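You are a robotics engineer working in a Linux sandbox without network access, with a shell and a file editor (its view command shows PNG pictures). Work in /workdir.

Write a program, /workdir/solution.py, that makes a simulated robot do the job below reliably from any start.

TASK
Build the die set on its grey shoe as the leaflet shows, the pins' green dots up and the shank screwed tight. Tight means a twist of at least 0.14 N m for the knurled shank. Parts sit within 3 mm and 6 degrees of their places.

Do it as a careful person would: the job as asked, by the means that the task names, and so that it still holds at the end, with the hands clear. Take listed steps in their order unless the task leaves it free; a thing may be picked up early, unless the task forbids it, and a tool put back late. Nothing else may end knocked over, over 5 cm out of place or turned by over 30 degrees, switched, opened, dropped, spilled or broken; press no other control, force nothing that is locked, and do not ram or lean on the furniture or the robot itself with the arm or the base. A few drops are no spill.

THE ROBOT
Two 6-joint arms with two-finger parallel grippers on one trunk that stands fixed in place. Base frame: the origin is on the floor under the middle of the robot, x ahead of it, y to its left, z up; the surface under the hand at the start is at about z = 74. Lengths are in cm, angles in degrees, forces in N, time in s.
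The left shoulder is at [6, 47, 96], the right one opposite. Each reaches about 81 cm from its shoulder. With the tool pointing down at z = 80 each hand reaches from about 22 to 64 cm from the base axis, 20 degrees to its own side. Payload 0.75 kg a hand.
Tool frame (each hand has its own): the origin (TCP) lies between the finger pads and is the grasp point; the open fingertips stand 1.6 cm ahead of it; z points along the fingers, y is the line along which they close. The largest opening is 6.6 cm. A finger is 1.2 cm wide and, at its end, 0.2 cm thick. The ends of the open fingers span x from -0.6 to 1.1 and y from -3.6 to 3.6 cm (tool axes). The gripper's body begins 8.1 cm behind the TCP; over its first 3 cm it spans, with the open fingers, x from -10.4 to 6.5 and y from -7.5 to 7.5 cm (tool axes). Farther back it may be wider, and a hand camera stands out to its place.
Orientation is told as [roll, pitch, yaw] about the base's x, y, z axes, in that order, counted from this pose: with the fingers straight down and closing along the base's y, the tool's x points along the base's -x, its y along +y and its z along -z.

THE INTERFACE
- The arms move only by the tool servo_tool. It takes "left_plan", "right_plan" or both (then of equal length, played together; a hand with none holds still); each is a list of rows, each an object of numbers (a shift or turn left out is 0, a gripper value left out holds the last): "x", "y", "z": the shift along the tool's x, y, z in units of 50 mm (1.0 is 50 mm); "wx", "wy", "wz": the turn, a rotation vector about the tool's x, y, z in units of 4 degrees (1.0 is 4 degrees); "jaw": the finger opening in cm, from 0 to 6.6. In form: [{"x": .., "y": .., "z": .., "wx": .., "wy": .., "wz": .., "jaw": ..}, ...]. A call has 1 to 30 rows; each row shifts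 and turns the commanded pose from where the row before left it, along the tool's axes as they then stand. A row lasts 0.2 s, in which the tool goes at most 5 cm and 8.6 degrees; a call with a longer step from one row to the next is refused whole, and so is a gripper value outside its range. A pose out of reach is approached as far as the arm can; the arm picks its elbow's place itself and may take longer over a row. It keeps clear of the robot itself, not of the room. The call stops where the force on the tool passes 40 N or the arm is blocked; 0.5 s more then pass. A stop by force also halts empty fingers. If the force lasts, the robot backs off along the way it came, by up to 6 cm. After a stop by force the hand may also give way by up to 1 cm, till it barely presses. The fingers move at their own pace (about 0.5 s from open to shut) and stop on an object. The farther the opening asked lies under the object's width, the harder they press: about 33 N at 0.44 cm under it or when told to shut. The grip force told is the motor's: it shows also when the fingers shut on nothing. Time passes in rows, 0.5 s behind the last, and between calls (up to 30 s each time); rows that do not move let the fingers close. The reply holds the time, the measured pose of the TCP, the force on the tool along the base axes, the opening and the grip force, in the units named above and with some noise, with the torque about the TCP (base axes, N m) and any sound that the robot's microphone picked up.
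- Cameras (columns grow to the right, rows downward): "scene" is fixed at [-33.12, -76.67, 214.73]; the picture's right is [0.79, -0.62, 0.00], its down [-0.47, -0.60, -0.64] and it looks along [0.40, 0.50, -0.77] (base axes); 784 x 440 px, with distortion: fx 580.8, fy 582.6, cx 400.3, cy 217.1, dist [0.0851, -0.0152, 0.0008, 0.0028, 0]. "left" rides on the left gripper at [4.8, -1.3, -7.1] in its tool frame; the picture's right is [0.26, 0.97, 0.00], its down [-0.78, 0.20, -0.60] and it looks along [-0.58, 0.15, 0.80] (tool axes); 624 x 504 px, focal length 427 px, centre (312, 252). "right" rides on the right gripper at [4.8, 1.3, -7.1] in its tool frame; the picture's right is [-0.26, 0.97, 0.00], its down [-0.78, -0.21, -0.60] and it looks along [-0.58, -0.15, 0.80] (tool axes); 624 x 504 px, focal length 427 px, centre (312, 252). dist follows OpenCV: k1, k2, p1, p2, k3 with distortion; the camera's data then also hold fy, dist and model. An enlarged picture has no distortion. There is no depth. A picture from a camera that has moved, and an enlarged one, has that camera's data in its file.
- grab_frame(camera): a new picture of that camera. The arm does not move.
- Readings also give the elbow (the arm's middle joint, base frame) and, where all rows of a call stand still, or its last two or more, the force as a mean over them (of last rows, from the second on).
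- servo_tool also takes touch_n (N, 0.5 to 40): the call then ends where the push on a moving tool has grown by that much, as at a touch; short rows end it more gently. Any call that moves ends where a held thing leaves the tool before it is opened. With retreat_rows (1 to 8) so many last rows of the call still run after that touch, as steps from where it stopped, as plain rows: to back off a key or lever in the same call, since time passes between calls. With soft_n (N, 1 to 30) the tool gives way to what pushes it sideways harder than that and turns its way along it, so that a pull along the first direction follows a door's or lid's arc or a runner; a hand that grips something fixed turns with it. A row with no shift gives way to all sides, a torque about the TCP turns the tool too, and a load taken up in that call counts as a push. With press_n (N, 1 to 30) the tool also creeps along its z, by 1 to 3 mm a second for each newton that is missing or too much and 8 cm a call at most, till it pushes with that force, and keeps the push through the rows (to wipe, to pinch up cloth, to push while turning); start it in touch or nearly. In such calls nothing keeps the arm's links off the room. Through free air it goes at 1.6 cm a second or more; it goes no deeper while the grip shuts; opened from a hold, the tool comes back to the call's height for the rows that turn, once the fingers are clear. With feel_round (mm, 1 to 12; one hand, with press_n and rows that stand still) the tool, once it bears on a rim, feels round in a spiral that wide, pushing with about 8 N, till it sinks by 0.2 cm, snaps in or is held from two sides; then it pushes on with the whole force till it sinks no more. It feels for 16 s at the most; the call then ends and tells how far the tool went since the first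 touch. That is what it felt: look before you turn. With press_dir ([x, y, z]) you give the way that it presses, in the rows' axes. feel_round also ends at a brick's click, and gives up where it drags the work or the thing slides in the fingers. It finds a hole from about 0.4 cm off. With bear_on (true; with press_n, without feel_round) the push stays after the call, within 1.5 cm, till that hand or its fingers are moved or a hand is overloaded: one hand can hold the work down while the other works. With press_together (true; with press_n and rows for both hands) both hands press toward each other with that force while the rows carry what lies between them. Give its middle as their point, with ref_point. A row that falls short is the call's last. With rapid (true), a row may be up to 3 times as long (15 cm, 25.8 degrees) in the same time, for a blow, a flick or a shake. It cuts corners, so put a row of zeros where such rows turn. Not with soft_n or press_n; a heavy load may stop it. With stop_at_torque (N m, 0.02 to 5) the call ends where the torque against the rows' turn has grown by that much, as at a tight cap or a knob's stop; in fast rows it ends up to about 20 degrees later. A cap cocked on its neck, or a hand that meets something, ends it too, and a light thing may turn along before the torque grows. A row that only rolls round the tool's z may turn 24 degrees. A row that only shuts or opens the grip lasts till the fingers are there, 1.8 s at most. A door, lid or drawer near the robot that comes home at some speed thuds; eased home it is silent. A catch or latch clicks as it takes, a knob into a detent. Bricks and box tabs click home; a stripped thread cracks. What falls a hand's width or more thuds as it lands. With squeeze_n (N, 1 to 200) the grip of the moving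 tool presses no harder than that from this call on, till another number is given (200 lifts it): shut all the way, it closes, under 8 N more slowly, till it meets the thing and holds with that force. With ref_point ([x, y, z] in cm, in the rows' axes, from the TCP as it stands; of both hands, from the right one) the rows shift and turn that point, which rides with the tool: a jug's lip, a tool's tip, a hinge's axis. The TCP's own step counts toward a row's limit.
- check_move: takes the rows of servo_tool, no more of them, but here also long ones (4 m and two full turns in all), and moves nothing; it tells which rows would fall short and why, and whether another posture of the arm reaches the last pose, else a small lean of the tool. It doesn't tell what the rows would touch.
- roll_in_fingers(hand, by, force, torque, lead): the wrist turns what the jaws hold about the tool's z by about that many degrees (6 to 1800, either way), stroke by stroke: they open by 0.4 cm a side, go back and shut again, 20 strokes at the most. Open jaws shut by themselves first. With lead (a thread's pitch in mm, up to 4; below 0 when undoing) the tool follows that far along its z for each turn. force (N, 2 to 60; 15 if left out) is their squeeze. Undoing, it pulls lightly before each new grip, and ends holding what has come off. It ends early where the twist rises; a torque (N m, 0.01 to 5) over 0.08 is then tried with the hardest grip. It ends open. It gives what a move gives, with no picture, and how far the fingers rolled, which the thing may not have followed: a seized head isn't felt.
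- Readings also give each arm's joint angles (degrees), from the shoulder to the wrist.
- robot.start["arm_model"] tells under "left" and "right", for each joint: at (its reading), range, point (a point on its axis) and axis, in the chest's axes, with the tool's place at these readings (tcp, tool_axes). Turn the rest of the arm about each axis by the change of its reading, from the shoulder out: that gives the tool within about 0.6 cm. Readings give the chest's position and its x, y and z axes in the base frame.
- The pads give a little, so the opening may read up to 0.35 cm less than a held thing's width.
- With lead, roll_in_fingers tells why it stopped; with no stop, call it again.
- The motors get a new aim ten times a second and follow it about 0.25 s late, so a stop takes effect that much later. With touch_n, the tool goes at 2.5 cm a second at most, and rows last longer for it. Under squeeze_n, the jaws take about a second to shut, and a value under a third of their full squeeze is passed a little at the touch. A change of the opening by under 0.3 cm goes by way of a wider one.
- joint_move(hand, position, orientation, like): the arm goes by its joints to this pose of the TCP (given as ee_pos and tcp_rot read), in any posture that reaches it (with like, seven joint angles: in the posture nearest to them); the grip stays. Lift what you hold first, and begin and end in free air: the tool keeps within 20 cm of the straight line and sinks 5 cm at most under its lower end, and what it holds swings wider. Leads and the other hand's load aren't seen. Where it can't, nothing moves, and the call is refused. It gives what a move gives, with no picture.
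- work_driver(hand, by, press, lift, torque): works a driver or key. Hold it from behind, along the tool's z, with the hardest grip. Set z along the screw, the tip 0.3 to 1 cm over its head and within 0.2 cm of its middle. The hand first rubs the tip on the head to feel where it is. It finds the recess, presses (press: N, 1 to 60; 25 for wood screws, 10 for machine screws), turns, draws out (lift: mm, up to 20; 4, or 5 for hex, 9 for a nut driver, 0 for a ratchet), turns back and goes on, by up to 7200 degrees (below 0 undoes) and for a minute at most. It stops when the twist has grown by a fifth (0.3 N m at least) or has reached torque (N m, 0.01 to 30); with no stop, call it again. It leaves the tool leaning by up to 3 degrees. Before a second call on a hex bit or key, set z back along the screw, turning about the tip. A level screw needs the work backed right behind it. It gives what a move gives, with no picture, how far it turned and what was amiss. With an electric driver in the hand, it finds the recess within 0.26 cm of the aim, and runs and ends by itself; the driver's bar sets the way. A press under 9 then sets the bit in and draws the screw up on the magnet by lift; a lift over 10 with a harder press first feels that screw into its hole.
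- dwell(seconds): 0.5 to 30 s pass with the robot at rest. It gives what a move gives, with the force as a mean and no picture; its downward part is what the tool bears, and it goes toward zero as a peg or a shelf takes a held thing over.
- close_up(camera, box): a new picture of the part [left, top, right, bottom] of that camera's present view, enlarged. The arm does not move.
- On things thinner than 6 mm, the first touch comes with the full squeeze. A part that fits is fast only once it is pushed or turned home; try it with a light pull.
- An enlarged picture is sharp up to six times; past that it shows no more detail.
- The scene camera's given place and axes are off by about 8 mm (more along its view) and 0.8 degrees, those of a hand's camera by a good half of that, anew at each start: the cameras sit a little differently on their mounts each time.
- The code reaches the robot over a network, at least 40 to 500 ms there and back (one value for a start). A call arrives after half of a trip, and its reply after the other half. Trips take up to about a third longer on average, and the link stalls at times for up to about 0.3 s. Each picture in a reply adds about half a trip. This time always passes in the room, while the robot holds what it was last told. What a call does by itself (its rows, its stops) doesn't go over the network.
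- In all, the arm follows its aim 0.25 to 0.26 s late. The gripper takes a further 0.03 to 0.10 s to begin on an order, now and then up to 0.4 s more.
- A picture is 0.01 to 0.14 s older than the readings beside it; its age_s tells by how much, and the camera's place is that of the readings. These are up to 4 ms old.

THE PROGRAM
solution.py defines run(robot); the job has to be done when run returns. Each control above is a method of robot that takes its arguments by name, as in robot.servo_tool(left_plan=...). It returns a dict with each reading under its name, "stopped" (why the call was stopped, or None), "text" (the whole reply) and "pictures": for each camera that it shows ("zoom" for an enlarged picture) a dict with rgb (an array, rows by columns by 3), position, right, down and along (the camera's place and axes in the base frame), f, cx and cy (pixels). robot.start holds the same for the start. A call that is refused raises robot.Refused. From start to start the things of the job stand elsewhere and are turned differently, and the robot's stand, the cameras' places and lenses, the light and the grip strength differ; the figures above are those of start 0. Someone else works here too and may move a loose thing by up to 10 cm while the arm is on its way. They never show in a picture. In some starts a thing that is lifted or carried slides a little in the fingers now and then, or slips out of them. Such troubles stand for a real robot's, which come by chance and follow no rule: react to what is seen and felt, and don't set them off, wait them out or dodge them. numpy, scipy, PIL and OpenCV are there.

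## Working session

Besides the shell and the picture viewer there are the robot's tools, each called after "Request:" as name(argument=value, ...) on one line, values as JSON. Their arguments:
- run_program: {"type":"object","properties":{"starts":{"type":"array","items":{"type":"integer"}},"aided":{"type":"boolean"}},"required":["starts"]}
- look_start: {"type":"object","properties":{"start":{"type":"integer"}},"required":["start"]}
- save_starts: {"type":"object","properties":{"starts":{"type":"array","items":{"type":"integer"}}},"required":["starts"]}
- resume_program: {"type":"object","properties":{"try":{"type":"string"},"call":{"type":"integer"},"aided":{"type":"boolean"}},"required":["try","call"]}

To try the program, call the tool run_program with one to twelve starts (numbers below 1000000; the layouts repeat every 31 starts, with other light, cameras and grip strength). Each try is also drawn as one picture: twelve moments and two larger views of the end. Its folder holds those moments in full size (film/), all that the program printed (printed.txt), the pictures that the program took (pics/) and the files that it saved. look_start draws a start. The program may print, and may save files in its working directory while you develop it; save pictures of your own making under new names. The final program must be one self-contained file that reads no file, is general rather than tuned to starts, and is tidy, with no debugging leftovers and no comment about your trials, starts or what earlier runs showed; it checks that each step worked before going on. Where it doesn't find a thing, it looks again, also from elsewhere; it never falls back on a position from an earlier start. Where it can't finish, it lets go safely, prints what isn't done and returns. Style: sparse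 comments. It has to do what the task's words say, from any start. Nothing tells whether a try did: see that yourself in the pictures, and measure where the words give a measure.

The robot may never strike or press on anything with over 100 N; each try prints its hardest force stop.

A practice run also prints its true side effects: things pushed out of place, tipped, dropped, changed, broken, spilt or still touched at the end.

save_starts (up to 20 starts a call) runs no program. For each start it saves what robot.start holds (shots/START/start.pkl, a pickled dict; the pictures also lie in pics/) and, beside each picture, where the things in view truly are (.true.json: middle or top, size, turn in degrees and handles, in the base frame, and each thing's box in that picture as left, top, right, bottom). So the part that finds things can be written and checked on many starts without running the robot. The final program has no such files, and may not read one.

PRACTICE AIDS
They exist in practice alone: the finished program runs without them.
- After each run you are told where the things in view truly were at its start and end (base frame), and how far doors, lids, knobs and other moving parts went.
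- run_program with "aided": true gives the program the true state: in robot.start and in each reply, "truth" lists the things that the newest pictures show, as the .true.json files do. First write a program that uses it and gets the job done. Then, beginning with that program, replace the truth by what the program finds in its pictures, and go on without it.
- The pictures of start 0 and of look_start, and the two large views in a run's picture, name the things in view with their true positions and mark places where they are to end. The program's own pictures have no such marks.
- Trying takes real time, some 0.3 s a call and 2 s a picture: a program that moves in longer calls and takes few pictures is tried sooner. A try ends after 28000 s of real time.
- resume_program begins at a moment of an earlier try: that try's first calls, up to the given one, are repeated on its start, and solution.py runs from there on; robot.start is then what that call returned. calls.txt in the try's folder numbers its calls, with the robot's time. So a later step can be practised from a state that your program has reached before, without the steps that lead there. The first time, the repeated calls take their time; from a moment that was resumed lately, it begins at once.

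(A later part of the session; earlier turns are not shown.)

```bash
cd /workdir; sed -n 420,470p src/g_job.py; cat src/e_map.py | head -330
```

```text
    def tighten(self):
        arm, shank, last = self.arms[0], self.world.built[-1], "it is not seen to sit on the plate"
        for _ in range(3):
            try:
                self.screw_down(arm)
                shank.seat[2, 3] = SHANK_HOME
                if self.sees(arm, shank):
                    dbg(' screwed', tru(self, shank))
                    return
            except Trouble as trouble:
                dbg('TROUBLE', trouble)
                last = trouble
        raise Trouble(f"the shank does not get tight: {last}")

    def withdraw(self):
        """Lets go of what is still held, on whatever is below it if need be, and takes the hands away."""
        with contextlib.suppress(Trouble):
            self.empty_hands()
        for arm in (arm for arm in self.arms if arm.held):
            drop = apply(arm.tool @ arm.grip, arm.held.shape.hull)[:, 2].min() - TABLE
            arm.send([shifted(arm.read, -drop * UP)], step=0.5, touch_n=10)
            self.release(arm)
        if self.out:
            self.park(self.out)


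def run(robot):
    job = Job(robot)
    try:
        job.survey()
        while job.steps:
            job.build_next()
        job.tighten()
        print("The die set is built and its shank is tight.")
    except (Trouble, robot.Refused) as trouble:
        undone = [step[0] for step in job.steps] + ["tightening the shank"]
        print(f"Stopped, as {trouble}. Not done: {', '.join(undone)}.")
    try:
        job.withdraw()
    except (Trouble, robot.Refused) as trouble:
        print("Could not take the hands away:", trouble)
# ---------------------------------------------------------------- the map of the bench

COUNTS = {"shoe": 1, "holder": 1, "plate": 1, "spring": 2, "bush": 2, "shank": 1, "punch": 1, "pin": 2,
          "post": 1, "button": 1}
BLOCKS = ("shoe", "holder")
AREA = np.array([[15.0, -44.0], [80.0, 62.0]])
SLIDE = np.array([0.1, 0.02, 0.1, 0.5 * DEG, 2 * DEG, 0.5 * DEG])
SPIGOT = {"button": 0.9, "post": 1.1}
# The score of a plain match, for the parts whose outlines are faint.
PLAIN = {"pin": 0.5, "punch": 0.7, "shank": 0.65, "button": 0.7}


def spread_of(level=0.0, height=0.0, lean=0.0, yaw=0.0):
    return np.array([level, level, height, lean * DEG, lean * DEG, yaw * DEG])


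def quality(body):
    return body.score / PLAIN.get(body.kind, 0.75)


def top_view(view, colour, z, cell):
    """The picture's colour map laid on the height z, and where on it the camera sees."""
    x, y = (np.arange(a, b, cell) for a, b in AREA.T)
    X = np.stack(np.broadcast_arrays(x[:, None], y, z), -1).astype(float)
    uv = view.project(X)
    seen = (uv > 3).all(2) & (uv < view.size - 4).all(2) & (view.depth(X) < 75)
    seen[seen] = view.shows(X[seen], 0.15)
    return X, sample(view.colour(colour), uv) * seen, seen.astype(np.float32)


def smear(image, kernel):
    return cv2.filter2D(image, -1, kernel.astype(np.float32) / kernel.sum(), borderType=cv2.BORDER_CONSTANT)


def sightings(view, kind):
    """Rough upright poses at which the picture has the part's colour with bare bench round it."""
    shape = SHAPES[kind]
    r0, r1, z = shape.patch
    cell = 0.5 if shape.box else 0.25
    X, colour, seen = top_view(view, shape.colour, TABLE + z, cell)
    bench = sample(view.colour("bench"), view.project(X)) * seen
    k = cell * np.arange(-int((shape.radius + 2.5) / cell), int((shape.radius + 2.5) / cell) + 1)
    x, y = np.broadcast_arrays(k[:, None], k)
    yaws, scores = np.arange(0, 180, 12) * DEG if shape.box else [0.0], []
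    for yaw in yaws:
        if shape.box:
            out = shape.distance(np.dstack([x, y, 0 * x + z / 2]) @ rot_z(yaw))
            own, rim = out < 0, (out > 0.8) & (out < 2.3)
            around = rim
        else:
            r = np.hypot(x, y)
            own, rim = (r >= r0 - 0.05) & (r <= r1 + 0.05), (r > shape.radius + 0.2) & (r < shape.radius + 1.0)
            around = (r > shape.radius + 0.5) & (r < shape.radius + 2.5)
        own_seen, rim_seen = smear(seen, own), smear(seen, rim) + 1e-3
        score = smear(colour, own) / np.maximum(own_seen, 0.7) - smear(colour, rim) / rim_seen
        scores.append(score * (smear(bench, around) > 0.25) * (own_seen > 0.6))
    best, score = np.argmax(scores, axis=0), np.max(scores, axis=0)
    found = []
    while len(found) < COUNTS[kind] + 2 and score.max() > 0.2:
        at = np.unravel_index(score.argmax(), score.shape)
        found.append(pose([*X[at][:2], TABLE], rot_z(yaws[best[at]])))
        score[norm(X - X[at]) < (5 if shape.box else 2.5)] = 0
    return found + [T @ pose(0, rot_z(np.pi)) for T in found if kind == "shoe"]


def unexplained(view, world):
    """The view, blind to the fingers, the leaflet, the known bodies and all that is off the bench."""
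    uv = np.dstack(np.meshgrid(*(np.arange(1.5, n, 4) for n in view.size)))
    X, above = (view.on_level(uv.reshape(-1, 2), TABLE + z) for z in (0, 8))
    free = view.shows(X, 0.15) & (X[:, :2] > AREA[0] + 3).all(1) & (X[:, :2] < AREA[1]).all(1) & (view.depth(X) < 60)
    free &= (X[:, 0] > world.front - 1) & (world.leaflet.distance(X) > 0.7) & (world.leaflet.distance(above) > 0)
    return view.without(world.bodies, free.reshape(uv.shape[:2]))


def strangers(rest, kind):
    """Pixels round which such a view has edges and the part's colour, each with how much it stands out."""
    edges, colour = (cv2.GaussianBlur(cv2.resize(m, None, fx=0.25, fy=0.25, interpolation=cv2.INTER_AREA), (0, 0), 4)
                     for m in (ramp(np.hypot(*rest.grain(1.0)), 0.25, 0.6), rest.colour(SHAPES[kind].flank) * rest.heed))
    score, found = edges * np.sqrt(colour), []
    uv = 4 * np.dstack(np.indices(score.shape)[::-1]) + 1.5
    while len(found) < 3 and score.max() > 0.015:
        found.append((uv[np.unravel_index(score.argmax(), score.shape)], score.max()))
        score[norm(uv - found[-1][0]) < 50] = 0
    return found


def fit_alone(view, body, known, stiffness, pivot):
    """Draws one body's outline onto the picture's edges, with the camera taken as known."""
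    total = np.zeros(6)
    for spread in np.geomspace((0.8 if body.shape.box else 0.25) * view.f / max(15.0, view.depth(body.middle)), 1.5, 8):
        outline = view.outline(body, known)
        if len(outline[0]) < 10:
            return
        X, G, miss, body.fit = view.pulls(body, outline, spread)
        J = np.c_[G, np.cross(X - pivot, G)]
        d = np.linalg.solve(J.T @ J + stiffness, J.T @ miss - stiffness @ total)
        body.T, total = nudged(pose(pivot), d) @ shifted(body.T, -pivot), total + d


def bores_shown(view, body, known):
    """How well the picture shows a block's bores (0 to 1), with a little slack in the camera's pose."""
    body = Body(body.kind, body.T)
    fit_alone(view, body, known, np.diag(spread_of(1.0, 1.0, 4, 4) ** -2.0), body.middle)
    X, along = view.outline(body, known)
    inner = (abs(X[:, :2]) < np.array(body.shape.box[:2]) - 0.3).all(1)
    return view.pulls(body, (X[inner], along[inner]), 3)[3] * body.fit if inner.sum() > 5 else 0.0


def groove(view, T):
    """How plainly a pin at T shows the dark groove near its foot."""
    eye = apply(inv(T), view.eye)
    z, a = np.meshgrid(np.arange(1.1, 2.5, 0.03), np.arctan2(eye[1], eye[0]) + np.linspace(-0.8, 0.8, 21))
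    light = sample(view.tones[False], view.project(apply(T, np.dstack([1.1 * np.cos(a), 1.1 * np.sin(a), z])))).mean(2)
    return np.clip(np.minimum(light[:, :-10], light[:, 10:]) - light[:, 5:-5], -0.02, 0.3).mean(0).max()


def propped(body):
    """How plainly the body leans otherwise than it could on a flat surface, from 0 to 1."""
    return ramp(abs(lean_of(body.T) / DEG - body.rest), 5, 15)


def can_rest(body, known):
    """How credible it is, from 0 to 1, that the body rests there: borne, balanced and not inside anything."""
    X = body.hull
    room = np.min([o.distance(X) for o in known] + [X[:, 2] - TABLE], axis=0)
    inside = np.any([o.shape.holds(apply(inv(o.T), X), -0.6) for o in known] + [X[:, 2] < TABLE - 0.7], axis=0)
    feet, a = X[room < max(0.6, room.min() + 0.3), :2] - body.xy, np.arange(12) * 30 * DEG
    overhang = -(feet @ [np.cos(a), np.sin(a)]).max(0).min()
    return ramp(room.min(), 1.5, 0.7) * ramp(inside.mean(), 0.2, 0.03) * (1 - propped(body) * ramp(overhang, 0.1, 0.8))


class Inquiry:
    """Works out, from one picture after another, how a stray part stands, leans or lies on whatever is there.

    Each rival is a list with one fitted body for each picture.
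    """

    def __init__(self, world, kind, seats):
        self.world, self.kind, self.shape, self.seats = world, kind, SHAPES[kind], seats
        self.pictures, self.rivals = [], []

    def rough_poses(self, rest, known, uv):
        shape, levels, tried = self.shape, [TABLE], []
        for other in known:
            top = apply(other.T, [0, 0, other.shape.patch[2]])[2]
            under = rest.on_level(uv, top + min(shape.radius, shape.height / 2)) * [1, 1, 0] + (top - 0.7) * UP
            if other.distance(under) < 0.7 * shape.span and min(abs(top - z) for z in levels) > 0.9:
                levels.append(top)
        if shape.box:
            leans = [(0, 0), (15, 0)] + [(lean, 90) for lean in (20, 45, 65, 90)]
        else:
            leans = [(lean, 0) for lean in shape.lying + (25, 65, 115) * (len(levels) > 1)]
        attitudes = [(lean, yaw, spin) for lean, spin in leans for yaw in range(0, 360, 30)]
        attitudes += [] if shape.box else [(0, 0, 0), (180, 0, 0)]
        for level, attitude in itertools.product(levels, np.array(attitudes) * DEG):
            body = Body(self.kind, shape.resting(np.zeros(2), level, *attitude))
            body.T = shifted(body.T, rest.on_level(uv, body.middle[2]) - body.middle)
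            rest.draw_on(body, max(2.0, 0.8 * shape.span), (), np.arange(-12, 13, 6) * DEG, min(12, 26 / shape.span))
            tried.append(body)
        tried = sorted(tried, key=lambda b: -b.score)[:40]
        for body in tried:
            body.score, body.edge = body.score * (0.6 + 0.4 * can_rest(body, known)), len(rest.outline(body)[0])
        return [b.T for b in sorted(tried, key=lambda b: -merit([b]))[:30 if shape.box else 12]]

    def fitted(self, T, picture, reach=0.0):
        (view, rest, known), body, box = picture, Body(self.kind, T), self.shape.box
        seat = next((S for S in self.seats if norm(gap(S, T)[:3]) < 0.8 and lean_of(T) < 8 * DEG), None)
        judge = rest if seat is None and not box else view
        if reach:
            judge.draw_on(body, reach, known)
        fit_alone(view, body, known, np.diag(spread_of(1.0, *((1.0, 15) if box else (0.3, 6)), 15) ** -2.0), body.middle)
        X = apply(body.T, view.outline(body, known)[0])
        body.edge, body.shown = len(X), view.shows(body.hull).mean() * len(X) / (1 + len(view.outline(body)[0]))
        heeded = sample(judge.heed, view.project(X)[None]).mean() if len(X) else 0
        scores = judge.search(body, 0, known)[0], judge.search(body, 0, known, detail=16, by_hue=False)[0]
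        body.score = np.mean(scores) / max(0.75, heeded) * ramp(body.fit, 0.3 if box else -0.5, 0.75)
        body.score *= can_rest(body, known) if seat is None else 1
        body.edge *= 1 if seat is None else 1.7
        return body

    def add(self, view, uv):
        """Takes in a picture that may show the part round that pixel. Gives the likeliest body so far."""
        picture = view, unexplained(view, self.world), list(self.world.bodies)
        new = [self.fitted(T, picture) for T in self.rough_poses(*picture[1:], uv)]
        new = distinct([[body] for body in new], 4)
        new += [[self.fitted(b.reversed(), picture)] for b, in new[:3] if not self.shape.box]
        new += [[self.fitted(T, picture)] for T in self.seats if norm(view.project(Body(self.kind, T).middle) - uv) < 60]
        rivals = [rival + [self.fitted(clearest(rival).T, picture, 0.6)] for rival in self.rivals]
        rivals += [[self.fitted(body.T, earlier, 0.6) for earlier in self.pictures] + [body] for body, in distinct(new, 5)]
        self.pictures.append(picture)
        self.rivals = distinct(rivals, 6)
        best = self.rivals[0]
        body = Body(self.kind, clearest(best[-2:]).T)
        body.score = sum(b.score * b.shown for b in best) / max(sum(b.shown for b in best), 0.6 * len(best))
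        grooved = sum(groove(p[0], b.T) - groove(p[0], b.reversed()) for p, b in zip(self.pictures, best))
        if self.kind == "spring" and body.T[2, 2] < 0 or self.kind == "pin" and abs(body.T[2, 2]) < 0.8 and grooved < 0:
            body.T = body.reversed()
        return body


def merit(rival):
    """How much of the pictures these fits of one part explain, less how far they disagree."""
    apart = np.mean([norm(b.middle - rival[-1].middle) + 3 * norm(b.T[:3, 2] - rival[-1].T[:3, 2]) for b in rival])
    return sum((b.score - 0.1 - 0.06 * propped(b) - 0.1 * apart) * np.sqrt(b.edge) for b in rival)


def clearest(rival):
    return max(rival, key=lambda body: merit([body]))


def distinct(rivals, count):
    """The best few rivals that differ from one another."""
    kept = []
    for rival in sorted(rivals, key=merit, reverse=True):
        a = rival[-1]
        if all(norm(a.middle - b.middle) > 0.4 or a.T[:3, 2] @ b.T[:3, 2] < 0.98 for *_, b in kept):
            kept.append(rival)
    return kept[:count]


class Leaflet:
    """The standing leaflet as an obstacle: a wedge that rises away from its front edge."""

    HALF, SLOPE, HEIGHT = 21.0, 64 * DEG, 26.5

    def __init__(self):
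        self.T = None

    def find(self, X, bench, paper):
        vote = ((paper - 2 * bench) / (paper + 2 * bench + 0.3)).astype(np.float32)
        k = 0.5 * np.arange(-52, 53)
        grid = np.dstack(np.broadcast_arrays(k[:, None], k, 0))
        best = 0.25
        for yaw in np.arange(-24, 25, 2) * DEG:
            x, y, _ = (grid @ rot_z(yaw)).transpose(2, 0, 1)
            sheet = (x > 0) & (x < 2.5) & (abs(y) < self.HALF)
            before = (abs(x) < 2.5) & (abs(y) < self.HALF + 3) & ~sheet
            beside = before & (x > 0)
            score = 0.45 * (smear(vote, sheet) - smear(vote, before)) - 0.1 * smear(vote, beside)
            score *= X[..., 0] > 48
            if score.max() > best:
                best = score.max()
                self.T = pose(X[np.unravel_index(score.argmax(), score.shape)], rot_z(yaw))

    def distance(self, X):
        if self.T is None:
            return np.full(len(X), 99.0)
        x, y, z = apply(inv(self.T), X).T
        return np.max([z * np.cos(self.SLOPE) - x * np.sin(self.SLOPE), abs(y) - self.HALF - 2, z - self.HEIGHT], axis=0)


class Map:
    """One Kalman filter over the parts' poses and the arms' errors."""

    def __init__(self, arms):
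        self.arms, self.loose, self.built, self.leaflet = arms, [], [], Leaflet()
        self.lost, self.front = {}, AREA[0, 0]
        self.P = np.zeros((0, 0))
        for arm in arms:
            self.enter(arm, ARM_SPREAD)

    def enter(self, item, spread):
        """Gives the item its slot, with nothing known beyond the spread."""
        if item.slot is None:
            item.slot = np.arange(len(spread)) + len(self.P)
            self.P = np.pad(self.P, (0, len(spread)))
        self.P[item.slot], self.P[:, item.slot] = 0, 0
        self.loosen(item, spread)

    def loosen(self, item, spread):
        self.P[item.slot, item.slot] += spread ** 2

    def doubt(self, arm, share, bodies):
        """Gives up so much of what has been learnt about the arm and the bodies."""
        spread = share * ARM_SPREAD
        spread[MOUNT] = 0
        self.loosen(arm, spread)
        for body in bodies:
            self.loosen(body, spread_of(share, yaw=4 * share))

    def add(self, body, spread):
        self.loose.append(body)
        self.enter(body, spread)

    def lay(self, body):
        """Maps a part anew where it has come to rest, flat on the bench if it is nearly so."""
        shape, lean, rest = body.shape, lean_of(body.T) / DEG, body.rest
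        flat = abs(rest - lean) < (3 if shape.box else 8) and body.hull[:, 2].min() < TABLE + 0.6
        if flat:
            yaw = np.arctan2(body.T[1, 2], body.T[0, 2]) if rest in shape.lying else yaw_of(body.T)
            body.T = shape.resting(body.xy, TABLE, rest * DEG, yaw)
        if body in self.loose:
            self.forget(body)
        body.checked = True
        self.add(body, spread_of(0.7, *((0.01, 0.1) if flat else (0.5, 4)), 4))

    def lose(self, body):
        if body in self.loose:
            self.forget(body)
        self.lost[body.kind] = body.xy

    def forget(self, body):
        keep = np.setdiff1d(np.arange(len(self.P)), body.slot)
        self.P = self.P[np.ix_(keep, keep)]
        self.loose.remove(body)
        for item in self.loose:
            item.slot = np.searchsorted(keep, item.slot)
        body.slot = None

    def build_in(self, body, seat):
        self.forget(body)
        body.seat, body.T = seat, self.shoe.T @ seat
        self.built.append(body)

    @property
    def shoe(self):
        return next((b for b in self.loose if b.kind == "shoe"), None)

    @property
    def bodies(self):
        return self.loose + (self.built if self.shoe else [])

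    def host(self, body):
        return body if body.seat is None else self.shoe

    def of(self, kind):
        return [b for b in self.loose if b.kind == kind]

    def missing(self):
        kinds = [b.kind for b in self.loose + self.built]
```

```bash
cd /workdir; sed -n 330,560p src/e_map.py
```

```text
        kinds = [b.kind for b in self.loose + self.built]
        return [kind for kind, n in COUNTS.items() if kinds.count(kind) < n]

    def set_mount(self, arm, views):
        at = arm.slot[MOUNT]
        arm.errors[MOUNT], self.P[np.ix_(at, at)] = fit_mount(arm, views)

    def shift(self, view, d):
        """Changes the state by d. Gives the camera's nudge for each of its arm's errors."""
        for arm in self.arms:
            arm.errors = arm.errors + d[arm.slot]
        arm, camera = view.arm, view.arm.place_camera(view)
        for body in self.bodies:
            if body is arm.held:
                arm.grip = nudged(pose(PAD), d[body.slot]) @ shifted(arm.grip, -PAD)
                body.T = view.tool @ arm.grip
            else:
                body.T = nudged(body.T, d[body.slot]) if body.seat is None else self.shoe.T @ body.seat
        return camera

    def rows(self, view, camera, body, X, G):
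        """How measures along G at the body's points X change with the state."""
        J, arm = np.zeros((len(X), len(self.P))), view.arm
        by_arm = -np.c_[G, np.cross(X - view.eye, G)] @ camera
        if body is arm.held:
            J[:, arm.slot[MOUNT]] = by_arm[:, MOUNT]
            J[:, body.slot] = np.c_[G, np.cross(X - apply(view.tool, PAD), G)] @ camera[:, MOUNT]
        else:
            host = self.host(body)
            J[:, arm.slot] = by_arm
            J[:, host.slot] = np.c_[G, np.cross(X - host.T[:3, 3], G)]
        return J

    def match(self, view):
        """Finds the known bodies one by one, each narrowing the search for the next.

        Gives the shift that it made to the state, the bodies found and those plainly not there.
        """
        total, P = np.zeros(len(self.P)), self.P.copy()
        camera = self.shift(view, total)
        found, absent = [], []

        def rank(body):
            shown = view.shows(apply(body.T, body.shape.patch_points())).mean() if body.shape.box else 0.3
            return -min(shown, 0.7), list(COUNTS).index(body.kind)

        for body in sorted(self.bodies, key=rank):
            if not 2 < view.depth(body.middle) < 70 or abs(view.project(body.middle) - view.centre).max() > 700:
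                continue
            X = apply(body.T, view.outline(body, self.bodies)[0])
            if len(X) < (40 if body.shape.box else 20):
                continue
            centre = X.mean(0)
            z, uv = view.depth(centre), view.project(centre)
            G = np.c_[np.eye(2), (view.centre - uv) / view.f] @ view.T[:3, :3].T * view.f / z
            J = self.rows(view, camera, body, np.array([centre] * 2), G)
            spin = np.zeros(len(P))
            spin[view.arm.slot], spin[self.host(body).slot[5]] = -camera[5], 1
            steps = int(min(5, 1.3 * np.sqrt(spin @ P @ spin) / DEG)) if body.shape.box else 0
            S = J @ P @ J.T
            reach = min(110, 3 * np.sqrt(np.linalg.eigvalsh(S).max()) + 0.12 * view.f / z + 2)
            score, slid, turn = view.search(body, reach, self.bodies, 2 * DEG * np.arange(-steps, steps + 1))
            body.score = score
            if quality(body) < 0.4 + 0.25 * ramp(reach * z / view.f, 0.7, 2.0):
                patch = apply(body.T, body.finish()[1])
                if z < 45 and view.visible(body, patch, self.bodies).mean() > (0.9 if lean_of(body.T) < 0.6 else 0.35):
                    absent.append(body)
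                continue
            turned = body.T[:3, 3] + rot_z(turn) @ (centre - body.T[:3, 3])
            miss, noise = slid + view.project(turned) - uv, [0.1 * view.f / z + 1.5] * 2
            if steps:
                J, miss, noise = np.vstack([J, spin]), np.r_[miss, turn], noise + [1.5 * DEG]
            K = P @ J.T @ np.linalg.inv(J @ P @ J.T + np.diag(noise) ** 2)
            own = apply(inv(body.T), centre)
            self.shift(view, K @ miss)
            left = K[:, :2] @ (uv + miss[:2] - view.project(apply(body.T, own)))
            total, P = total + K @ miss + left, P - K @ J @ P
            camera = self.shift(view, left)
            found.append(body)
        return total, found, absent

    def refine(self, view, total, found):
        """Draws the outlines of the bodies found onto the picture's edges. Gives those that fit."""
        camera, after = self.shift(view, 0 * total), self.P
        for i, spread in enumerate((4, 3, 2.5, 2, 1.6, 1.4, 1.4)):
            if i in (0, 3):
                outlines = {body: view.outline(body, self.bodies) for body in found}
            H, g, kept = np.zeros_like(self.P), np.zeros(len(self.P)), []
            for body in (b for b in found if len(outlines[b][0]) >= 10):
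                X, G, miss, body.fit = view.pulls(body, outlines[body], spread)
                if i < 4 or body.fit > 0.3:
                    J = self.rows(view, camera, body, X, G)
                    H, g = H + J.T @ J, g + J.T @ (miss + J @ total)
                    kept.append(body)
            after = np.linalg.solve(np.eye(len(H)) + self.P @ H, self.P)
            camera, total, found = self.shift(view, after @ g - total), after @ g, kept
        self.P = (after + after.T) / 2
        return found

    def follow_slide(self, view):
        """Looks for the held part wherever it may have slid or swung to between the pads. Gives how far that is."""
        arm, body = view.arm, view.arm.held
        arm.place_camera(view)
        pivot, axes = apply(view.tool, PAD), np.kron(np.eye(2), view.tool[:3, :3])
        across = view.project(pivot + axes[:3, 0]) - view.project(pivot)
        before, others = view.tool @ arm.grip, [b for b in self.bodies if b is not body and b.distance(pivot) < 4]

        def merit(trial):
            plausible = ramp(trial.distance(pivot), 0.7, 0.3) * (1 - 0.8 * norm(gap(before, trial.T)[3:]))
            return plausible * (trial.score - 0.05) * np.sqrt(len(view.outline(trial, others)[0]))

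        def guess(slide, swung):
            trial = Body(body.kind, view.tool @ pose(PAD + slide * UP, rot_y(swung)) @ shifted(arm.grip, -PAD))
            trial.score, slid, _ = view.search(trial, (0.25 + 0.2 * abs(slide)) * norm(across), others, detail=9)
            trial.T = shifted(trial.T, axes[:3, 0] * (slid @ across) / (across @ across))
            return trial

        def fitted(trial):
            fit_alone(view, trial, others, axes @ np.diag((SLIDE * [3, 1, 3, 1, 3, 1]) ** -2.0) @ axes.T, pivot)
            trial.score = view.search(trial, 0, others, detail=18)[0] * trial.fit
            return trial

        best = fitted(Body(body.kind, before))
        if quality(best) < 0.8 and best.fit < 0.85 and all(b.distance(best.hull).min() > 0 for b in others):
            slides = np.r_[-2.4:-1:0.4, -0.9:1:0.3, 1.2:min(4.5, body.shape.span + 1):0.4]
            ways = itertools.product(slides, np.array([-35, -20, -9, 0, 9, 20, 35]) * DEG)
            other = max(map(fitted, sorted(itertools.starmap(guess, ways), key=merit)[-8:]), key=merit)
            dbg(' slide?', round(merit(best), 2), round(merit(other), 2))
            best = other if merit(other) > max(1.5, 1.6 * merit(best)) else best
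        slid = gap(pose(pivot), best.T @ inv(before) @ pose(pivot))
        if quality(best) < 0.35 or norm(slid[:3]) < 0.25 and norm(slid[3:]) < 5 * DEG:
            return np.zeros(6)
        dbg(' SLID', body.kind, slid * [1, 1, 1, 57, 57, 57], round(quality(best), 2))
        arm.grip = inv(view.tool) @ best.T
        self.enter(body, 2 * SLIDE)
        return slid

    def holder_seats(self, kind):
        return [holder.T @ pose([x, 0, 4.0 - SPIGOT[kind]]) for holder in self.of("holder") for x in (-6, 6) if kind in SPIGOT]

    def candidates(self, view, kind, anywhere):
        """Upright parts of that kind that the picture may show whole, each with its score."""
        for T in self.holder_seats(kind) + (sightings(view, kind) if anywhere or kind not in SPIGOT else []):
            body, on_bench = Body(kind, T), T[2, 3] < TABLE + 1
            if not view.shows(body.middle[None])[0]:
                continue
            for reach, turns in ((1.6, (-8, -4, 0, 4, 8)), (0.4, (-2, 0, 2))) if on_bench else ((0.6, (0,)),):
                top = apply(body.T, [0, 0, body.shape.patch[2]])
                body.score, slid, turn = view.search(body, reach * view.f / view.depth(top), self.bodies,
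                                                     np.array(turns if body.shape.box else (0,)) * DEG)
                body.T = nudged(body.T, np.r_[view.on_level(view.project(top) + slid, top[2]) - top, 0, 0, turn])
            if body.shape.box:
                body.score *= 0.5 + 0.5 * ramp(bores_shown(view, body, self.bodies), 0.15, 0.5)
            if on_bench and kind in SPIGOT:
                body.score -= 0.15
            if view.visible(body, apply(body.T, body.shape.patch_points()), self.bodies).mean() > 0.8:
                yield body

    def discover(self, view, enough, wanted):
        """Adds the missing parts that the picture shows well enough, and gives them."""
        count = len(self.loose)
        for boxes in (True, False) if enough < 1 else ():
            kinds = [kind for kind in self.missing() if kind in wanted and bool(SHAPES[kind].box) == boxes]
            tried = [body for kind in kinds for body in self.candidates(view, kind, enough < 0.7)]
            for body in sorted(tried, key=lambda b: -b.score * b.shape.radius ** 0.5):
                top = apply(body.T, [0, 0, body.shape.height])
                middle = top if body.T[2, 3] > TABLE + 1 else np.r_[body.xy, TABLE + 1]
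                free = all(o.distance(middle) > 0.8 for o in self.bodies) and self.leaflet.distance(top[None]) > -1
                if quality(body) > enough and free and body.kind in self.missing():
                    self.add(body, spread_of(1.0, 0.01, 0.1, 3 if boxes else 0))
        return self.loose[count:]

    def update(self, view, enough=0.75, wanted=tuple(COUNTS)):
        """Takes in a picture. Gives the bodies that it shows."""
        arm = view.arm
        moved = gap(arm.looked_from, view.read)
        keep, at = np.exp(-0.05 - norm(moved[:3]) / 12 - norm(moved[3:])), arm.slot[REST]
        arm.looked_from = view.read
        arm.errors[REST] *= keep
        self.P[at] *= keep
        self.P[:, at] *= keep
        self.P[at, at] += (1 - keep ** 2) * ARM_SPREAD[REST] ** 2
        for body in self.loose:
            self.loosen(body, SLIDE if body is arm.held else spread_of(0.015, yaw=0.05 if body.shape.box else 0))
        total, found, absent = self.match(view)
        new = self.discover(view, enough, wanted)
        if new:
            self.shift(view, -np.pad(total, (0, len(self.P) - len(total))))
            total, found, absent = self.match(view)
        fitting = self.refine(view, total, found)
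        for doubt in (0.1, 0.3):
            strained = [b for b in found + absent if b.kind in BLOCKS and b not in new and not (b in fitting and b.fit > 0.55)]
            if strained:
                dbg(' strained', doubt, [(b.kind, round(b.score, 2), round(b.fit, 2)) for b in strained])
                self.doubt(arm, doubt, strained)
                total, found, absent = self.match(view)
                fitting = self.refine(view, total, found)
        dbg(absent=absent)
        for body in list(self.loose):
            body.misses = 0 if body in fitting else body.misses + (body in absent and body is not arm.held)
            if body.misses > 1:
                self.lose(body)
            elif body in new and not (body in fitting and body.fit > 0.65 * enough):
                self.forget(body)
        return [b for b in fitting if b in self.bodies]

    def draw_up(self, views):
        """Makes the map from the first pictures: the big parts first, as they tell the arms' errors best."""
        for view in views[::-1]:
            self.update(view, 0.85, BLOCKS + ("plate",))
        for arm in self.arms:
            self.doubt(arm, 0.15, self.loose)
        for view in views[::-1]:
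            self.update(view, 0.92)
        grids, bench, seen = zip(*(top_view(view, "bench", TABLE, 0.5) for view in views))
        X, bench, seen = grids[0], sum(bench), sum(seen)
        self.front = X[np.argmax(bench.sum(1) > 0.8 * seen.sum(1) + 1), 0, 0]
        self.leaflet.find(X, bench, seen - bench)
        for view in views:
            if self.missing():
                self.update(view)
```

```bash
cd /workdir; cat src/f_plan.py src/b_shapes.py
```

```text
# ---------------------------------------------------------------- planning

# Where a part can be held, the proper way first: how high on it the fingertips end, its width there,
# and where they end when they come from its foot.
GRIPS = {"button": [(1.15, 3.0, 1.7)], "post": [(1.8, 1.8, 2.8)], "spring": [(0.9, 3.4, 1.3)], "bush": [(0.9, 3.0, 0.9)],
         "pin": [(2.9, 2.2, 4.3), (5.0, 2.2, 6.0), (1.0, 2.2, 2.0)], "plate": [(0.3, 5.0, 1.0), (1.45, 2.6, 2.2)],
         "punch": [(3.8, 1.8, 4.6)], "shank": [(1.2, 3.6, 2.2), (3.1, 1.95, 4.4)]}
ALL_TURNS = np.arange(0, 360, 10) * DEG
WIDE, NARROW = 1.6, 0.8
Hold = collections.namedtuple("Hold", "grip width makeshift")
Carry = collections.namedtuple("Carry", "cost arm hold goal")


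def hold_for(kind, lean=0.0, rank=0, yaw=0.0):
    """The hold of a tool that leans so much against the part, about the closing line."""
    (top, width, foot), R = GRIPS[kind][rank], hand_axes(yaw, lean)
    half = 0.3 * abs(np.cos(lean)) + 0.48 * abs(np.sin(lean))
    if kind == "bush" and np.cos(lean) < 0.4:
        width = 2 * SHAPES[kind].radius
    return Hold(inv(pose((top + half if np.cos(lean) > -0.1 else foot - half) * UP - R @ PAD, R)), width, rank > 0)


def holds_for(kind):
    shape = SHAPES[kind]
    holds = [hold_for(kind, lean * DEG, rank, yaw * DEG) for rank in range(len(GRIPS[kind]))
             for lean in range(-180, 180, 4) for yaw in (range(0, 180, 15) if shape.box and rank else (0,))]
    for side in (1, -1) if shape.height < OPEN - WIDE and not shape.box else ():
        by_the_ends = pose(PAD, rot([side * np.pi / 2, 0, 0])) @ pose(-shape.height / 2 * UP)
        holds.append(Hold(by_the_ends, shape.height, True))
    return holds


def hand_balls(arm, jaw):
    """The hand as balls (x, y, z, r) in its own axes, with the margin that each is to keep."""
    balls = [(x, side * (jaw / 2 + y), TIP_Z - d, 0.05 + 0.1 * d)
             for d in (0, 0.8, 1.6, 2.5, 3.5, 4.5, 6, 7.5) for side in (1, -1)
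             for x in np.linspace(-0.25 - 0.362 * d, 0.72 + 0.225 * d, 3) for y in (0.1 * d, 0.22 + 0.44 * d)]
    balls += [(x, y, -8.3, 1.0) for x in (-3, -1, 1, 2.5) for y in np.linspace(-7.5, 7.5, 11)]
    return np.array(balls + [(5.4, -1.4 * arm.sign, -8, 2.4), (-8.3, 0, -11.5, 4.5), (0, 0, -20, 6)])


def room_for(world, X, ignore):
    """How far each point is from the bench and all that stands on it."""
    gaps = [b.distance(X) for b in world.bodies if b is not ignore]
    return np.min(gaps + [X[:, 2] - TABLE, world.leaflet.distance(X) - 0.5], axis=0)


def hand_room(world, tool, balls, ignore=None):
    return room_for(world, apply(tool, balls[:, :3]), ignore) - balls[:, 3]


def drawn_back(tool, height):
    """The tool's pose drawn back along the fingers till it stands so much higher."""
    return shifted(tool, tool[:3, 2] * height / min(tool[2, 2], -0.6))


def route(world, arm, goal):
    """Read poses by which the hand and its load go up, across and down to the read pose goal."""
    way = gap(arm.read, goal)
    if norm(way[:2]) < 2.5 and norm(way[3:]) < 10 * DEG:
        return [goal]
    balls, first, last = hand_balls(arm, arm.jaw if arm.held else OPEN), arm.joints(arm.read), arm.joints(goal)
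    if arm.held:
        balls = np.vstack([balls, np.pad(apply(arm.grip, arm.held.shape.hull), ((0, 0), (0, 1)))])
    stops = np.linspace(0, 1, 2 + int(max(norm(way[:2]) / 3.8, abs(last - first).max() / (15 * DEG))))
    path = [pose(arm.read[:3, 3] + k * way[:3], arm.forward(first + k * (last - first))[0][:3, :3]) for k in stops]
    hulls, level = [b.hull for b in world.bodies if b is not arm.held], TABLE
    for T in path:
        X = apply(arm.true(T), balls[:, :3])
        ground = np.full(len(X), TABLE + (0.0 if arm.held and not world.missing() else 7.7))
        for hull in hulls:
            near = norm(X[:, None, :2] - hull[:, :2]).min(1) < balls[:, 3] + 4.0
            ground[near] = np.maximum(ground[near], hull[:, 2].max())
        level = max(level, T[2, 3] + (ground + 3.0 + balls[:, 3] - X[:, 2]).max())
    path = [arm.within_reach(shifted(T, max(0, level - T[2, 3]) * UP)) for T in path]
    for T, _ in itertools.product(path[1:-1], range(10)):
        T[0, 3] -= (world.leaflet.distance(apply(arm.true(T), balls[:, :3])) - balls[:, 3]).min() < 2
    return path + [goal]


def opening_at(world, arm, body, tool, width):
    """How far the fingers can open round the part with the tool there."""
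    roomy = hand_room(world, tool, hand_balls(arm, width + WIDE), body).min() > 0
    return min(OPEN, width + (WIDE if roomy else NARROW))


def stance(world, arm, body, T, hold, slack=0.0):
    """The cost and the turn about the part's axis with which the arm best holds the part at T."""
    wide, narrow = (hand_balls(arm, hold.width + more) for more in (WIDE, NARROW))
    best, least = (np.inf, None), abs(lean_of(T) + lean_of(hold.grip) - np.pi)
    for angle in (0, np.pi) if body.shape.box else ALL_TURNS:
        turn = pose(0, rot_z(angle))
        tool = T @ turn @ inv(hold.grip)
        askew = abs(wrap(np.arctan2(-tool[0, 1], tool[1, 1]) - arm.heading_to(T[:3, 3]))) / DEG
        cost = 0.12 * askew + 0.4 * max(0, askew - 115) + 25 * (abs(tool[2, 1]) + np.pi - lean_of(tool) - least)
        if cost > best[0] or abs(tool[2, 1]) > 0.45 or tool[2, 2] > -0.58 + 0.1 * slack:
            continue
        spare = arm.spare(tool) + 2 * slack
        if spare > 0.5:
            spare = min(spare, arm.spare(shifted(tool, 5 * UP)) + 2 * slack)
            room = hand_room(world, tool, wide, body)
            cost += 3 * max(0, 5 - spare) + 25 * max(0, (np.minimum(wide[:, 3], 0.6) - room).max())
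            if spare > 0.5 and cost < best[0] and hand_room(world, tool, narrow, body).min() > -0.3 * slack:
                best = (cost, turn)
    return best


def free_spots(world, body, giver, taker):
    """Upright poses on the bare bench, the handiest for the two arms first."""
    shape, spots = body.shape, []
    for x, y, yaw in itertools.product(range(27, 57, 2), range(-28, 46, 2), range(0, 180, 30) if shape.box else (0,)):
        T = pose([x, y, TABLE], rot_z(yaw * DEG))
        X = apply(T, shape.hull * [1, 1, 0] + UP)
        room = min(o.distance(X).min() for o in world.loose if o is not body)
        on_bench = x > world.front + 4 and X[:, 0].min() > max(21, world.front + 0.5)
        if room > 1.8 and on_bench and world.leaflet.distance(X).min() > 5:
            stretch = [max(0, norm(T[:2, 3] - arm.shoulder[:2]) - 55) for arm in (giver, taker)]
            cramped = max(0, (4.5 if lean_of(body.T) < 0.6 else 7.5) - room)
            spots.append((stretch[0] + 1.5 * stretch[1] + 2 * cramped + 0.05 * norm(T[:2, 3] - body.xy), T))
    return [T for _, T in sorted(spots, key=lambda spot: spot[0])]


def resting_place(world, arm):
    """A pose close by in which the arm can let go of its part: upright if it can be, or else as it hangs."""
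    body, hold = arm.held, Hold(arm.grip, arm.jaw, False)
    body.T = arm.tool @ arm.grip
    spots = sorted(free_spots(world, body, arm, arm)[:150], key=lambda T: norm(T[:2, 3] - body.xy))
    spots += [shifted(body.T, [*(T[:2, 3] - body.xy), 0]) for T in spots]
    lowest = np.vstack([body.shape.hull, apply(inv(arm.grip), hand_balls(arm, arm.jaw)[:12, :3] + 0.1 * UP)])
    for slack, T in itertools.product((0.0, 1.5), spots):
        T = shifted(T, (TABLE - apply(T, lowest)[:, 2].min()) * UP)
        clear = all(other.distance(apply(T, lowest)).min() > 1.0 for other in world.bodies if other is not body)
        if clear and stance(world, arm, body, T, hold, slack)[0] < 40 + 40 * slack:
            return T
    return None


class Planner:
    """Finds the way in which a part is best taken up and carried on toward its seat."""

    def __init__(self, world, body, slack=0.0):
        self.world, self.body, self.slack, self.known = world, body, slack, {}
        self.holds = holds_for(body.kind)

    def holding(self, arm, T, index):
        key = arm.side, T.tobytes(), index
            self.known[key] = stance(self.world, arm, self.body, T, self.holds[index], self.slack)[0]

    def carry(self, source, goal, rough=False):
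        """The cheapest way for one hand to take the part from one pose to another."""
        grips, makeshift = np.array([h.grip for h in self.holds]), np.array([h.makeshift for h in self.holds])
        tilts = np.array([abs(lean_of(T) - np.arccos(-grips[:, 2, 2])) / DEG for T in (source, goal)])
        efforts = (0.3 if rough else 1) * (tilts + 0.02 * tilts ** 2).mean(0) + 5 * (grips[:, 0, 2] > 0.42) + 30 * makeshift
        best = Carry(np.inf, None, None, goal)
        usable = np.flatnonzero((tilts.max(0) < 53) & (rough | ~makeshift))
        for index, arm in itertools.product(usable[np.argsort(efforts[usable])], self.world.arms):
            cost = efforts[index] + 3 * max(0, norm(goal[:2, 3] - arm.shoulder[:2]) - 62) * (not rough)
            for T in (source, goal):
                if cost < best.cost:
                    cost += self.holding(arm, T, index)
            if cost < best.cost:
                best = Carry(cost, arm, self.holds[index], goal)
        return best

    def by_way_of(self, stages, enough):
        """The best first carry over stages of three poses: as the part is let go, as it then rests, and after that."""
        found = []
        for let_go, rest, after in stages:
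            first = self.carry(self.body.T, let_go, rough=True)
            if first.cost < np.inf:
                found.append(first._replace(cost=first.cost + self.carry(rest, after).cost))
            if sum(carry.cost < np.inf for carry in found) == enough:
                break
        return min(found + [Carry(np.inf, None, None, None)], key=lambda carry: carry.cost)

    def next_carry(self, goal):
        """To the goal itself, or to where it stands handier, or to where it lies handier; else None."""
        world, body, shape = self.world, self.body, self.body.shape
        lean, tipped = lean_of(body.T) / DEG, max((90, *shape.lying)) - 90

        def leaning(spot, degrees, yaw):
            return shape.resting(spot[:2, 3], TABLE, degrees * DEG, yaw) if degrees else spot

        def standing(spot):
            """A hand turns a part by a right angle at most; a stout one tips onto its foot by itself."""
            return [leaning(spot, tipped, yaw) for yaw in ALL_TURNS[::3]] if tipped and lean > 95 else [spot]

        best, detour = self.carry(body.T, goal), 45 if body.kind in ("post", "punch") else 22
        giver = self.carry(body.T, body.T, rough=True).arm if best.cost > detour + 8 else None
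        if giver and lean < 135:
            spots = free_spots(world, body, giver, world.arms[0])[:60:2]
            relay = self.by_way_of([(T, spot, goal) for spot in spots for T in standing(spot)], 8)
            if relay.cost + detour < best.cost:
                best = relay
        if giver and best.cost == np.inf:
            spots = free_spots(world, body, giver, giver)[:18:3]
            best = self.by_way_of([(T, spot, spot) for spot in spots for T in standing(spot)], 8)
            if best.cost == np.inf and not shape.box:
                leans = max(shape.lying[0], lean - 75), shape.lying[0], tipped
                best = self.by_way_of([[leaning(spot, a, yaw) for a in leans] for spot in spots for yaw in ALL_TURNS[::3]], 8)
        return best if best.cost < np.inf else None


def view_pose(world, arm, target, distance, slant, turn=0.0):
    """A clear pose from which the camera sees the target above the fingers, or None."""
    ray, balls = arm.nominal[:3, :3] @ unit([0, -0.2, 1]), hand_balls(arm, OPEN)
    for farther, lean in itertools.product((0, 3, 6), np.arange(slant - 25, 46, 4)):
        R = hand_axes(arm.heading_to(target) + turn * DEG, lean * DEG)
        T = pose(target - R @ ((distance + farther) * ray + arm.nominal[:3, 3]), R)
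        if arm.spare(T) > 2 and hand_room(world, T, balls, arm.held).min() > 2.5:
            return T
    return None
# ---------------------------------------------------------------- the parts

class Shape:
    """A part, upright, with its origin in the middle of its foot.

    drums: (r, z0, z1); box: (half length, half width, height); bores: (x, y, r, floor);
    rings: round edges (x, y, r, z[, fillet]); patch: a ring (r0, r1, z) of the part's colour;
    flank: the first drum's colour; lying: by how many degrees the part may lean when it lies on its side;
    marks: ranges of x, y and z within which it may show further edges.
    """

    def __init__(self, colour, patch, drums=(), box=None, bores=(), rings=(), flank=None, lying=(90,), marks=()):
        self.colour, self.patch, self.drums = colour, patch, drums
        self.box, self.bores, self.rings = box, bores, rings
        self.flank, self.lying, self.marks = flank or colour, lying, marks
        self.height = max([d[2] for d in drums] + [box[2] if box else 0])
        self.radius = np.hypot(*box[:2]) if box else max(d[0] for d in drums)
        self.span = np.hypot(self.radius, self.height / 2)
        hull = [(r * np.cos(a), r * np.sin(a), z) for r, z0, z1 in drums
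                for z in np.linspace(z0, z1, 2 + int(z1 - z0) // 2) for a in np.arange(12) * 30 * DEG]
        if box:
            hull += itertools.product(np.linspace(-box[0], box[0], 9), (-box[1], 0, box[1]), (0, box[2]))
        self.hull = np.array(hull)

    def resting(self, xy, level=TABLE, lean=0.0, yaw=0.0, spin=0.0):
        """Its pose with the middle over xy and the lowest point on that level."""
        R = rot_z(yaw) @ rot_y(lean) @ rot_z(spin)
        return pose([*(xy - R[:2, 2] * self.height / 2), level - (self.hull @ R[2]).min()], R)

    def distance(self, X):
        """About how far the points lie outside the part, bores filled."""
        r, z = np.hypot(X[..., 0], X[..., 1]), X[..., 2]
        outs = [(r - R, np.maximum(z0 - z, z - z1)) for R, z0, z1 in self.drums]
        if self.box:
            a, b, h = self.box
            outs.append((np.maximum(abs(X[..., 0]) - a, abs(X[..., 1]) - b), np.maximum(-z, z - h)))
        return np.min([np.maximum(*out) for out in outs], axis=0)

    def holds(self, X, grow):
        inside = self.distance(X) < grow
        for x, y, r, floor in self.bores:
            inside &= (np.hypot(X[..., 0] - x, X[..., 1] - y) > r - grow) | (X[..., 2] < floor + grow)
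        return inside

    def edges(self, eye, step):
        """Points and tangents along each edge or outline that may show from the eye."""
        found = []

        def line(a, b):
            a, b = np.array(a, float), np.array(b, float)
            n = max(2, int(norm(b - a) / step))
            found.append((a + (b - a) * ((np.arange(n) + 0.5) / n)[:, None], np.tile(unit(b - a), (n, 1))))

        for x, y, r, z, *fillet in self.rings:
            phi = np.linspace(0, 2 * np.pi, max(12, int(2 * np.pi * r / step)), endpoint=False)
            out = np.c_[np.cos(phi), np.sin(phi), 0 * phi]
            X, along = r * out + [x, y, z], np.cross(UP, out)
            if fillet:
                n = unit(np.cross(along, X - eye))
                n *= np.sign((n * (out + UP)).sum(1))[:, None]
                rim = (n[:, 2] > 0) & ((n * out).sum(1) > 0)
                X, along = (X + fillet[0] * n)[rim], along[rim]
            found.append((X, along))
        for r, z0, z1 in (d for d in self.drums if d[2] - d[1] > 0.7):
            half = np.arccos(min(1.0, r / (np.hypot(*eye[:2]) + 1e-9)))
            for phi in np.arctan2(eye[1], eye[0]) + np.array([half, -half]):
                line([r * np.cos(phi), r * np.sin(phi), z0 + 0.1], [r * np.cos(phi), r * np.sin(phi), z1 - 0.1])
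        if self.box:
            a, b, h = self.box
            corners = np.array([(a, b), (-a, b), (-a, -b), (a, -b)])
            facing = [eye[1] > b, eye[0] < -a, eye[1] < -b, eye[0] > a]
            for i, (p, q) in enumerate(zip(corners, np.roll(corners, -1, 0))):
                line([*p, h], [*q, h])
                if facing[i]:
                    line([*p, 0.03], [*q, 0.03])
                if facing[i] or facing[i - 1]:
                    line([*p, 0.1], [*p, h - 0.1])
        return found

    def patch_points(self):
        r0, r1, z = self.patch
        k = np.arange(90)
        r = np.sqrt(r0 ** 2 + (r1 ** 2 - r0 ** 2) * (k + 0.5) / len(k))
        X = np.c_[r * np.cos(2.4 * k), r * np.sin(2.4 * k), np.full(len(k), z)]
        return X[self.holds(X - 0.2 * UP, -0.1)] if self.box else X

    def flank_points(self):
        r, z0, z1 = self.drums[0]
        k = np.arange(90)
        return np.c_[r * np.cos(2.4 * k), r * np.sin(2.4 * k), z0 + (z1 - z0) * (k + 0.5) / len(k)]


PIN_X, ROW_Y, POST_Y = 5.6, 1.7, -3.1
SHOE_BORES = [(-PIN_X, ROW_Y, 1.1, 0.5), (PIN_X, ROW_Y, 1.1, 0.5), (0, ROW_Y, 1.21, 1.5), (0, POST_Y, 0.59, 1.3)]
SHAPES = {
    "shoe": Shape("slate", (0, 9, 2.45), box=(8.48, 4.98, 2.45), bores=SHOE_BORES,
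                  rings=[(x, y, r, 2.36) for x, y, r, _ in SHOE_BORES], marks=[((-3.5, 3.5), (-5,), (0, 2.4))]),
    "holder": Shape("white", (0, 9, 3.96), box=(9.0, 2.5, 3.96), bores=[(0, 0, 0.64, 1.0)],
                    rings=[(0, 0, 0.64, 3.89)], marks=[((x - 1.3, x + 1.3), (-1.3, 1.3), (4,)) for x in (-6, 6)]),
    "plate": Shape("steel", (1.5, 8, 1.36), box=(8.0, 2.5, 1.36), drums=[(1.3, 1.4, 2.26)],
                   bores=[(-PIN_X, 0, 1.51, -1), (PIN_X, 0, 1.51, -1), (0, 0, 0.55, -1)],
                   rings=[(-PIN_X, 0, 1.51, 1.27), (PIN_X, 0, 1.51, 1.27), (0, 0, 0.55, 2.19), (0, 0, 1.3, 2.24)],
                   flank="sheen", lying=()),
    "button": Shape("steel", (0.6, 1.4, 2.0), drums=[(1.49, 0.9, 1.98), (1.19, 0, 0.9)], bores=[(0, 0, 0.41, -1)],
                    rings=[(0, 0, 1.47, 1.96), (0, 0, 1.49, 0.91), (0, 0, 0.41, 1.92), (0, 0, 1.17, 0.05),
                           (0, 0, 0.41, 0.02)], flank="sheen", lying=(90, 71.5)),
    "post": Shape("red", (0, 0.8, 3.3), drums=[(0.89, 1.1, 3.26), (0.58, 0, 1.1)],
                  rings=[(0, 0, 0.87, 3.22), (0, 0, 0.88, 1.14), (0, 0, 0.55, 0.05)]),
    "pin": Shape("green", (0, 0.38, 7.2), drums=[(1.09, 0, 6.65), (0.6, 6.65, 7.2)], flank="sheen",
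                 rings=[(0, 0, 0.47, 7.19), (0, 0, 1.08, 0.05), (0, 0, 0.58, 6.66, 0.5), (0, 0, 1.1, 1.75)]),
    "spring": Shape("blue", (1.25, 1.6, 2.2), drums=[(1.66, 0, 2.18)], bores=[(0, 0, 1.2, -1)],
                    rings=[(0, 0, 1.67, 2.15), (0, 0, 1.19, 2.17), (0, 0, 1.65, 0.02), (0, 0, 1.22, 0.03)]),
    "bush": Shape("brass", (1.15, 1.45, 2.0), drums=[(1.83, 0, 0.48), (1.49, 0.48, 1.9)], bores=[(0, 0, 1.11, -1)],
                  rings=[(0, 0, 1.47, 1.84), (0, 0, 1.11, 1.9), (0, 0, 1.83, 0.45), (0, 0, 1.82, 0.03),
                         (0, 0, 1.11, 0.11)], lying=(103.5,)),
    "punch": Shape("black", (0, 0.8, 4.9), drums=[(0.89, 3.74, 4.87), (0.58, 1.4, 3.74), (0.39, 0, 1.4)],
                   rings=[(0, 0, 0.88, 4.84), (0, 0, 0.87, 3.76), (0, 0, 0.57, 1.44), (0, 0, 0.39, 0.02)], lying=(82.5,)),
    "shank": Shape("black", (0, 0.9, 4.85), drums=[(1.77, 0, 2.62), (0.97, 2.62, 4.83)],
                   rings=[(0, 0, 0.96, 4.78), (0, 0, 1.76, 2.59), (0, 0, 1.76, 0.08), (0, 0, 1.45, 0)], lying=(110, 90)),
}


class Body:
    """A part with its pose T, its slot in the map's state and, once built in, its seat on the shoe."""

    def __init__(self, kind, T):
        self.kind, self.shape, self.T = kind, SHAPES[kind], T
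        self.slot, self.seat = None, None
        self.score, self.fit, self.edge, self.shown = 0.0, 0.0, 0, 0.0
        self.misses, self.checked = 0, False

    @property
    def xy(self):
        return self.middle[:2]

    @property
    def middle(self):
        return apply(self.T, [0, 0, self.shape.height / 2])

    @property
    def hull(self):
        return apply(self.T, self.shape.hull)

    @property
    def rest(self):
        """Of the leans (degrees) with which it can rest on a flat surface, the nearest."""
        return min((0, *self.shape.lying, 180), key=lambda angle: abs(angle - lean_of(self.T) / DEG))

    @property
    def glints(self):
        """Whether it lies on the bench with highlights that outshine its outline."""
        return self.kind in ("pin", "button", "punch") and abs(self.T[2, 2]) < 0.6 and self.middle[2] < TABLE + 2.8

    def finish(self):
        """The colour by which it is known as it stands or lies, and points of it that have that colour."""
        if lean_of(self.T) < 35 * DEG:
            return self.shape.colour, self.shape.patch_points()
        return self.shape.flank, self.shape.patch_points() if self.shape.box else self.shape.flank_points()

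    def distance(self, X):
        return self.shape.distance(apply(inv(self.T), X))

    def turned(self, angle):
        """Its pose after a turn about the upright through its middle."""
        return pose(self.middle, rot_z(angle)) @ shifted(self.T, -self.middle)

    def reversed(self):
        """Its pose with the two ends changed over."""
        return self.T @ pose(self.shape.height * UP, DOWN)

    def hides(self, eye, X, grow):
        """Which of the points it covers, seen from the eye."""
        reach = self.shape.span + 0.3
        ray, hidden = unit(eye - X), np.zeros(len(X), bool)
        nearest = ((self.middle - X) * ray).sum(1)
        half = np.sqrt(np.maximum(reach ** 2 - norm(X + ray * nearest[:, None] - self.middle) ** 2, 0))
        near = (half > 0) & (nearest + half > 0.1)
        if near.any():
            start, end = np.maximum(nearest - half, 0.08)[near], (nearest + half)[near]
            t = start[:, None] + (end - start)[:, None] * np.linspace(0, 1, 28) ** 1.6
            P = X[near, None] + ray[near, None] * t[..., None]
            hidden[near] = self.shape.holds(apply(inv(self.T), P), grow).any(1)
        return hidden
```

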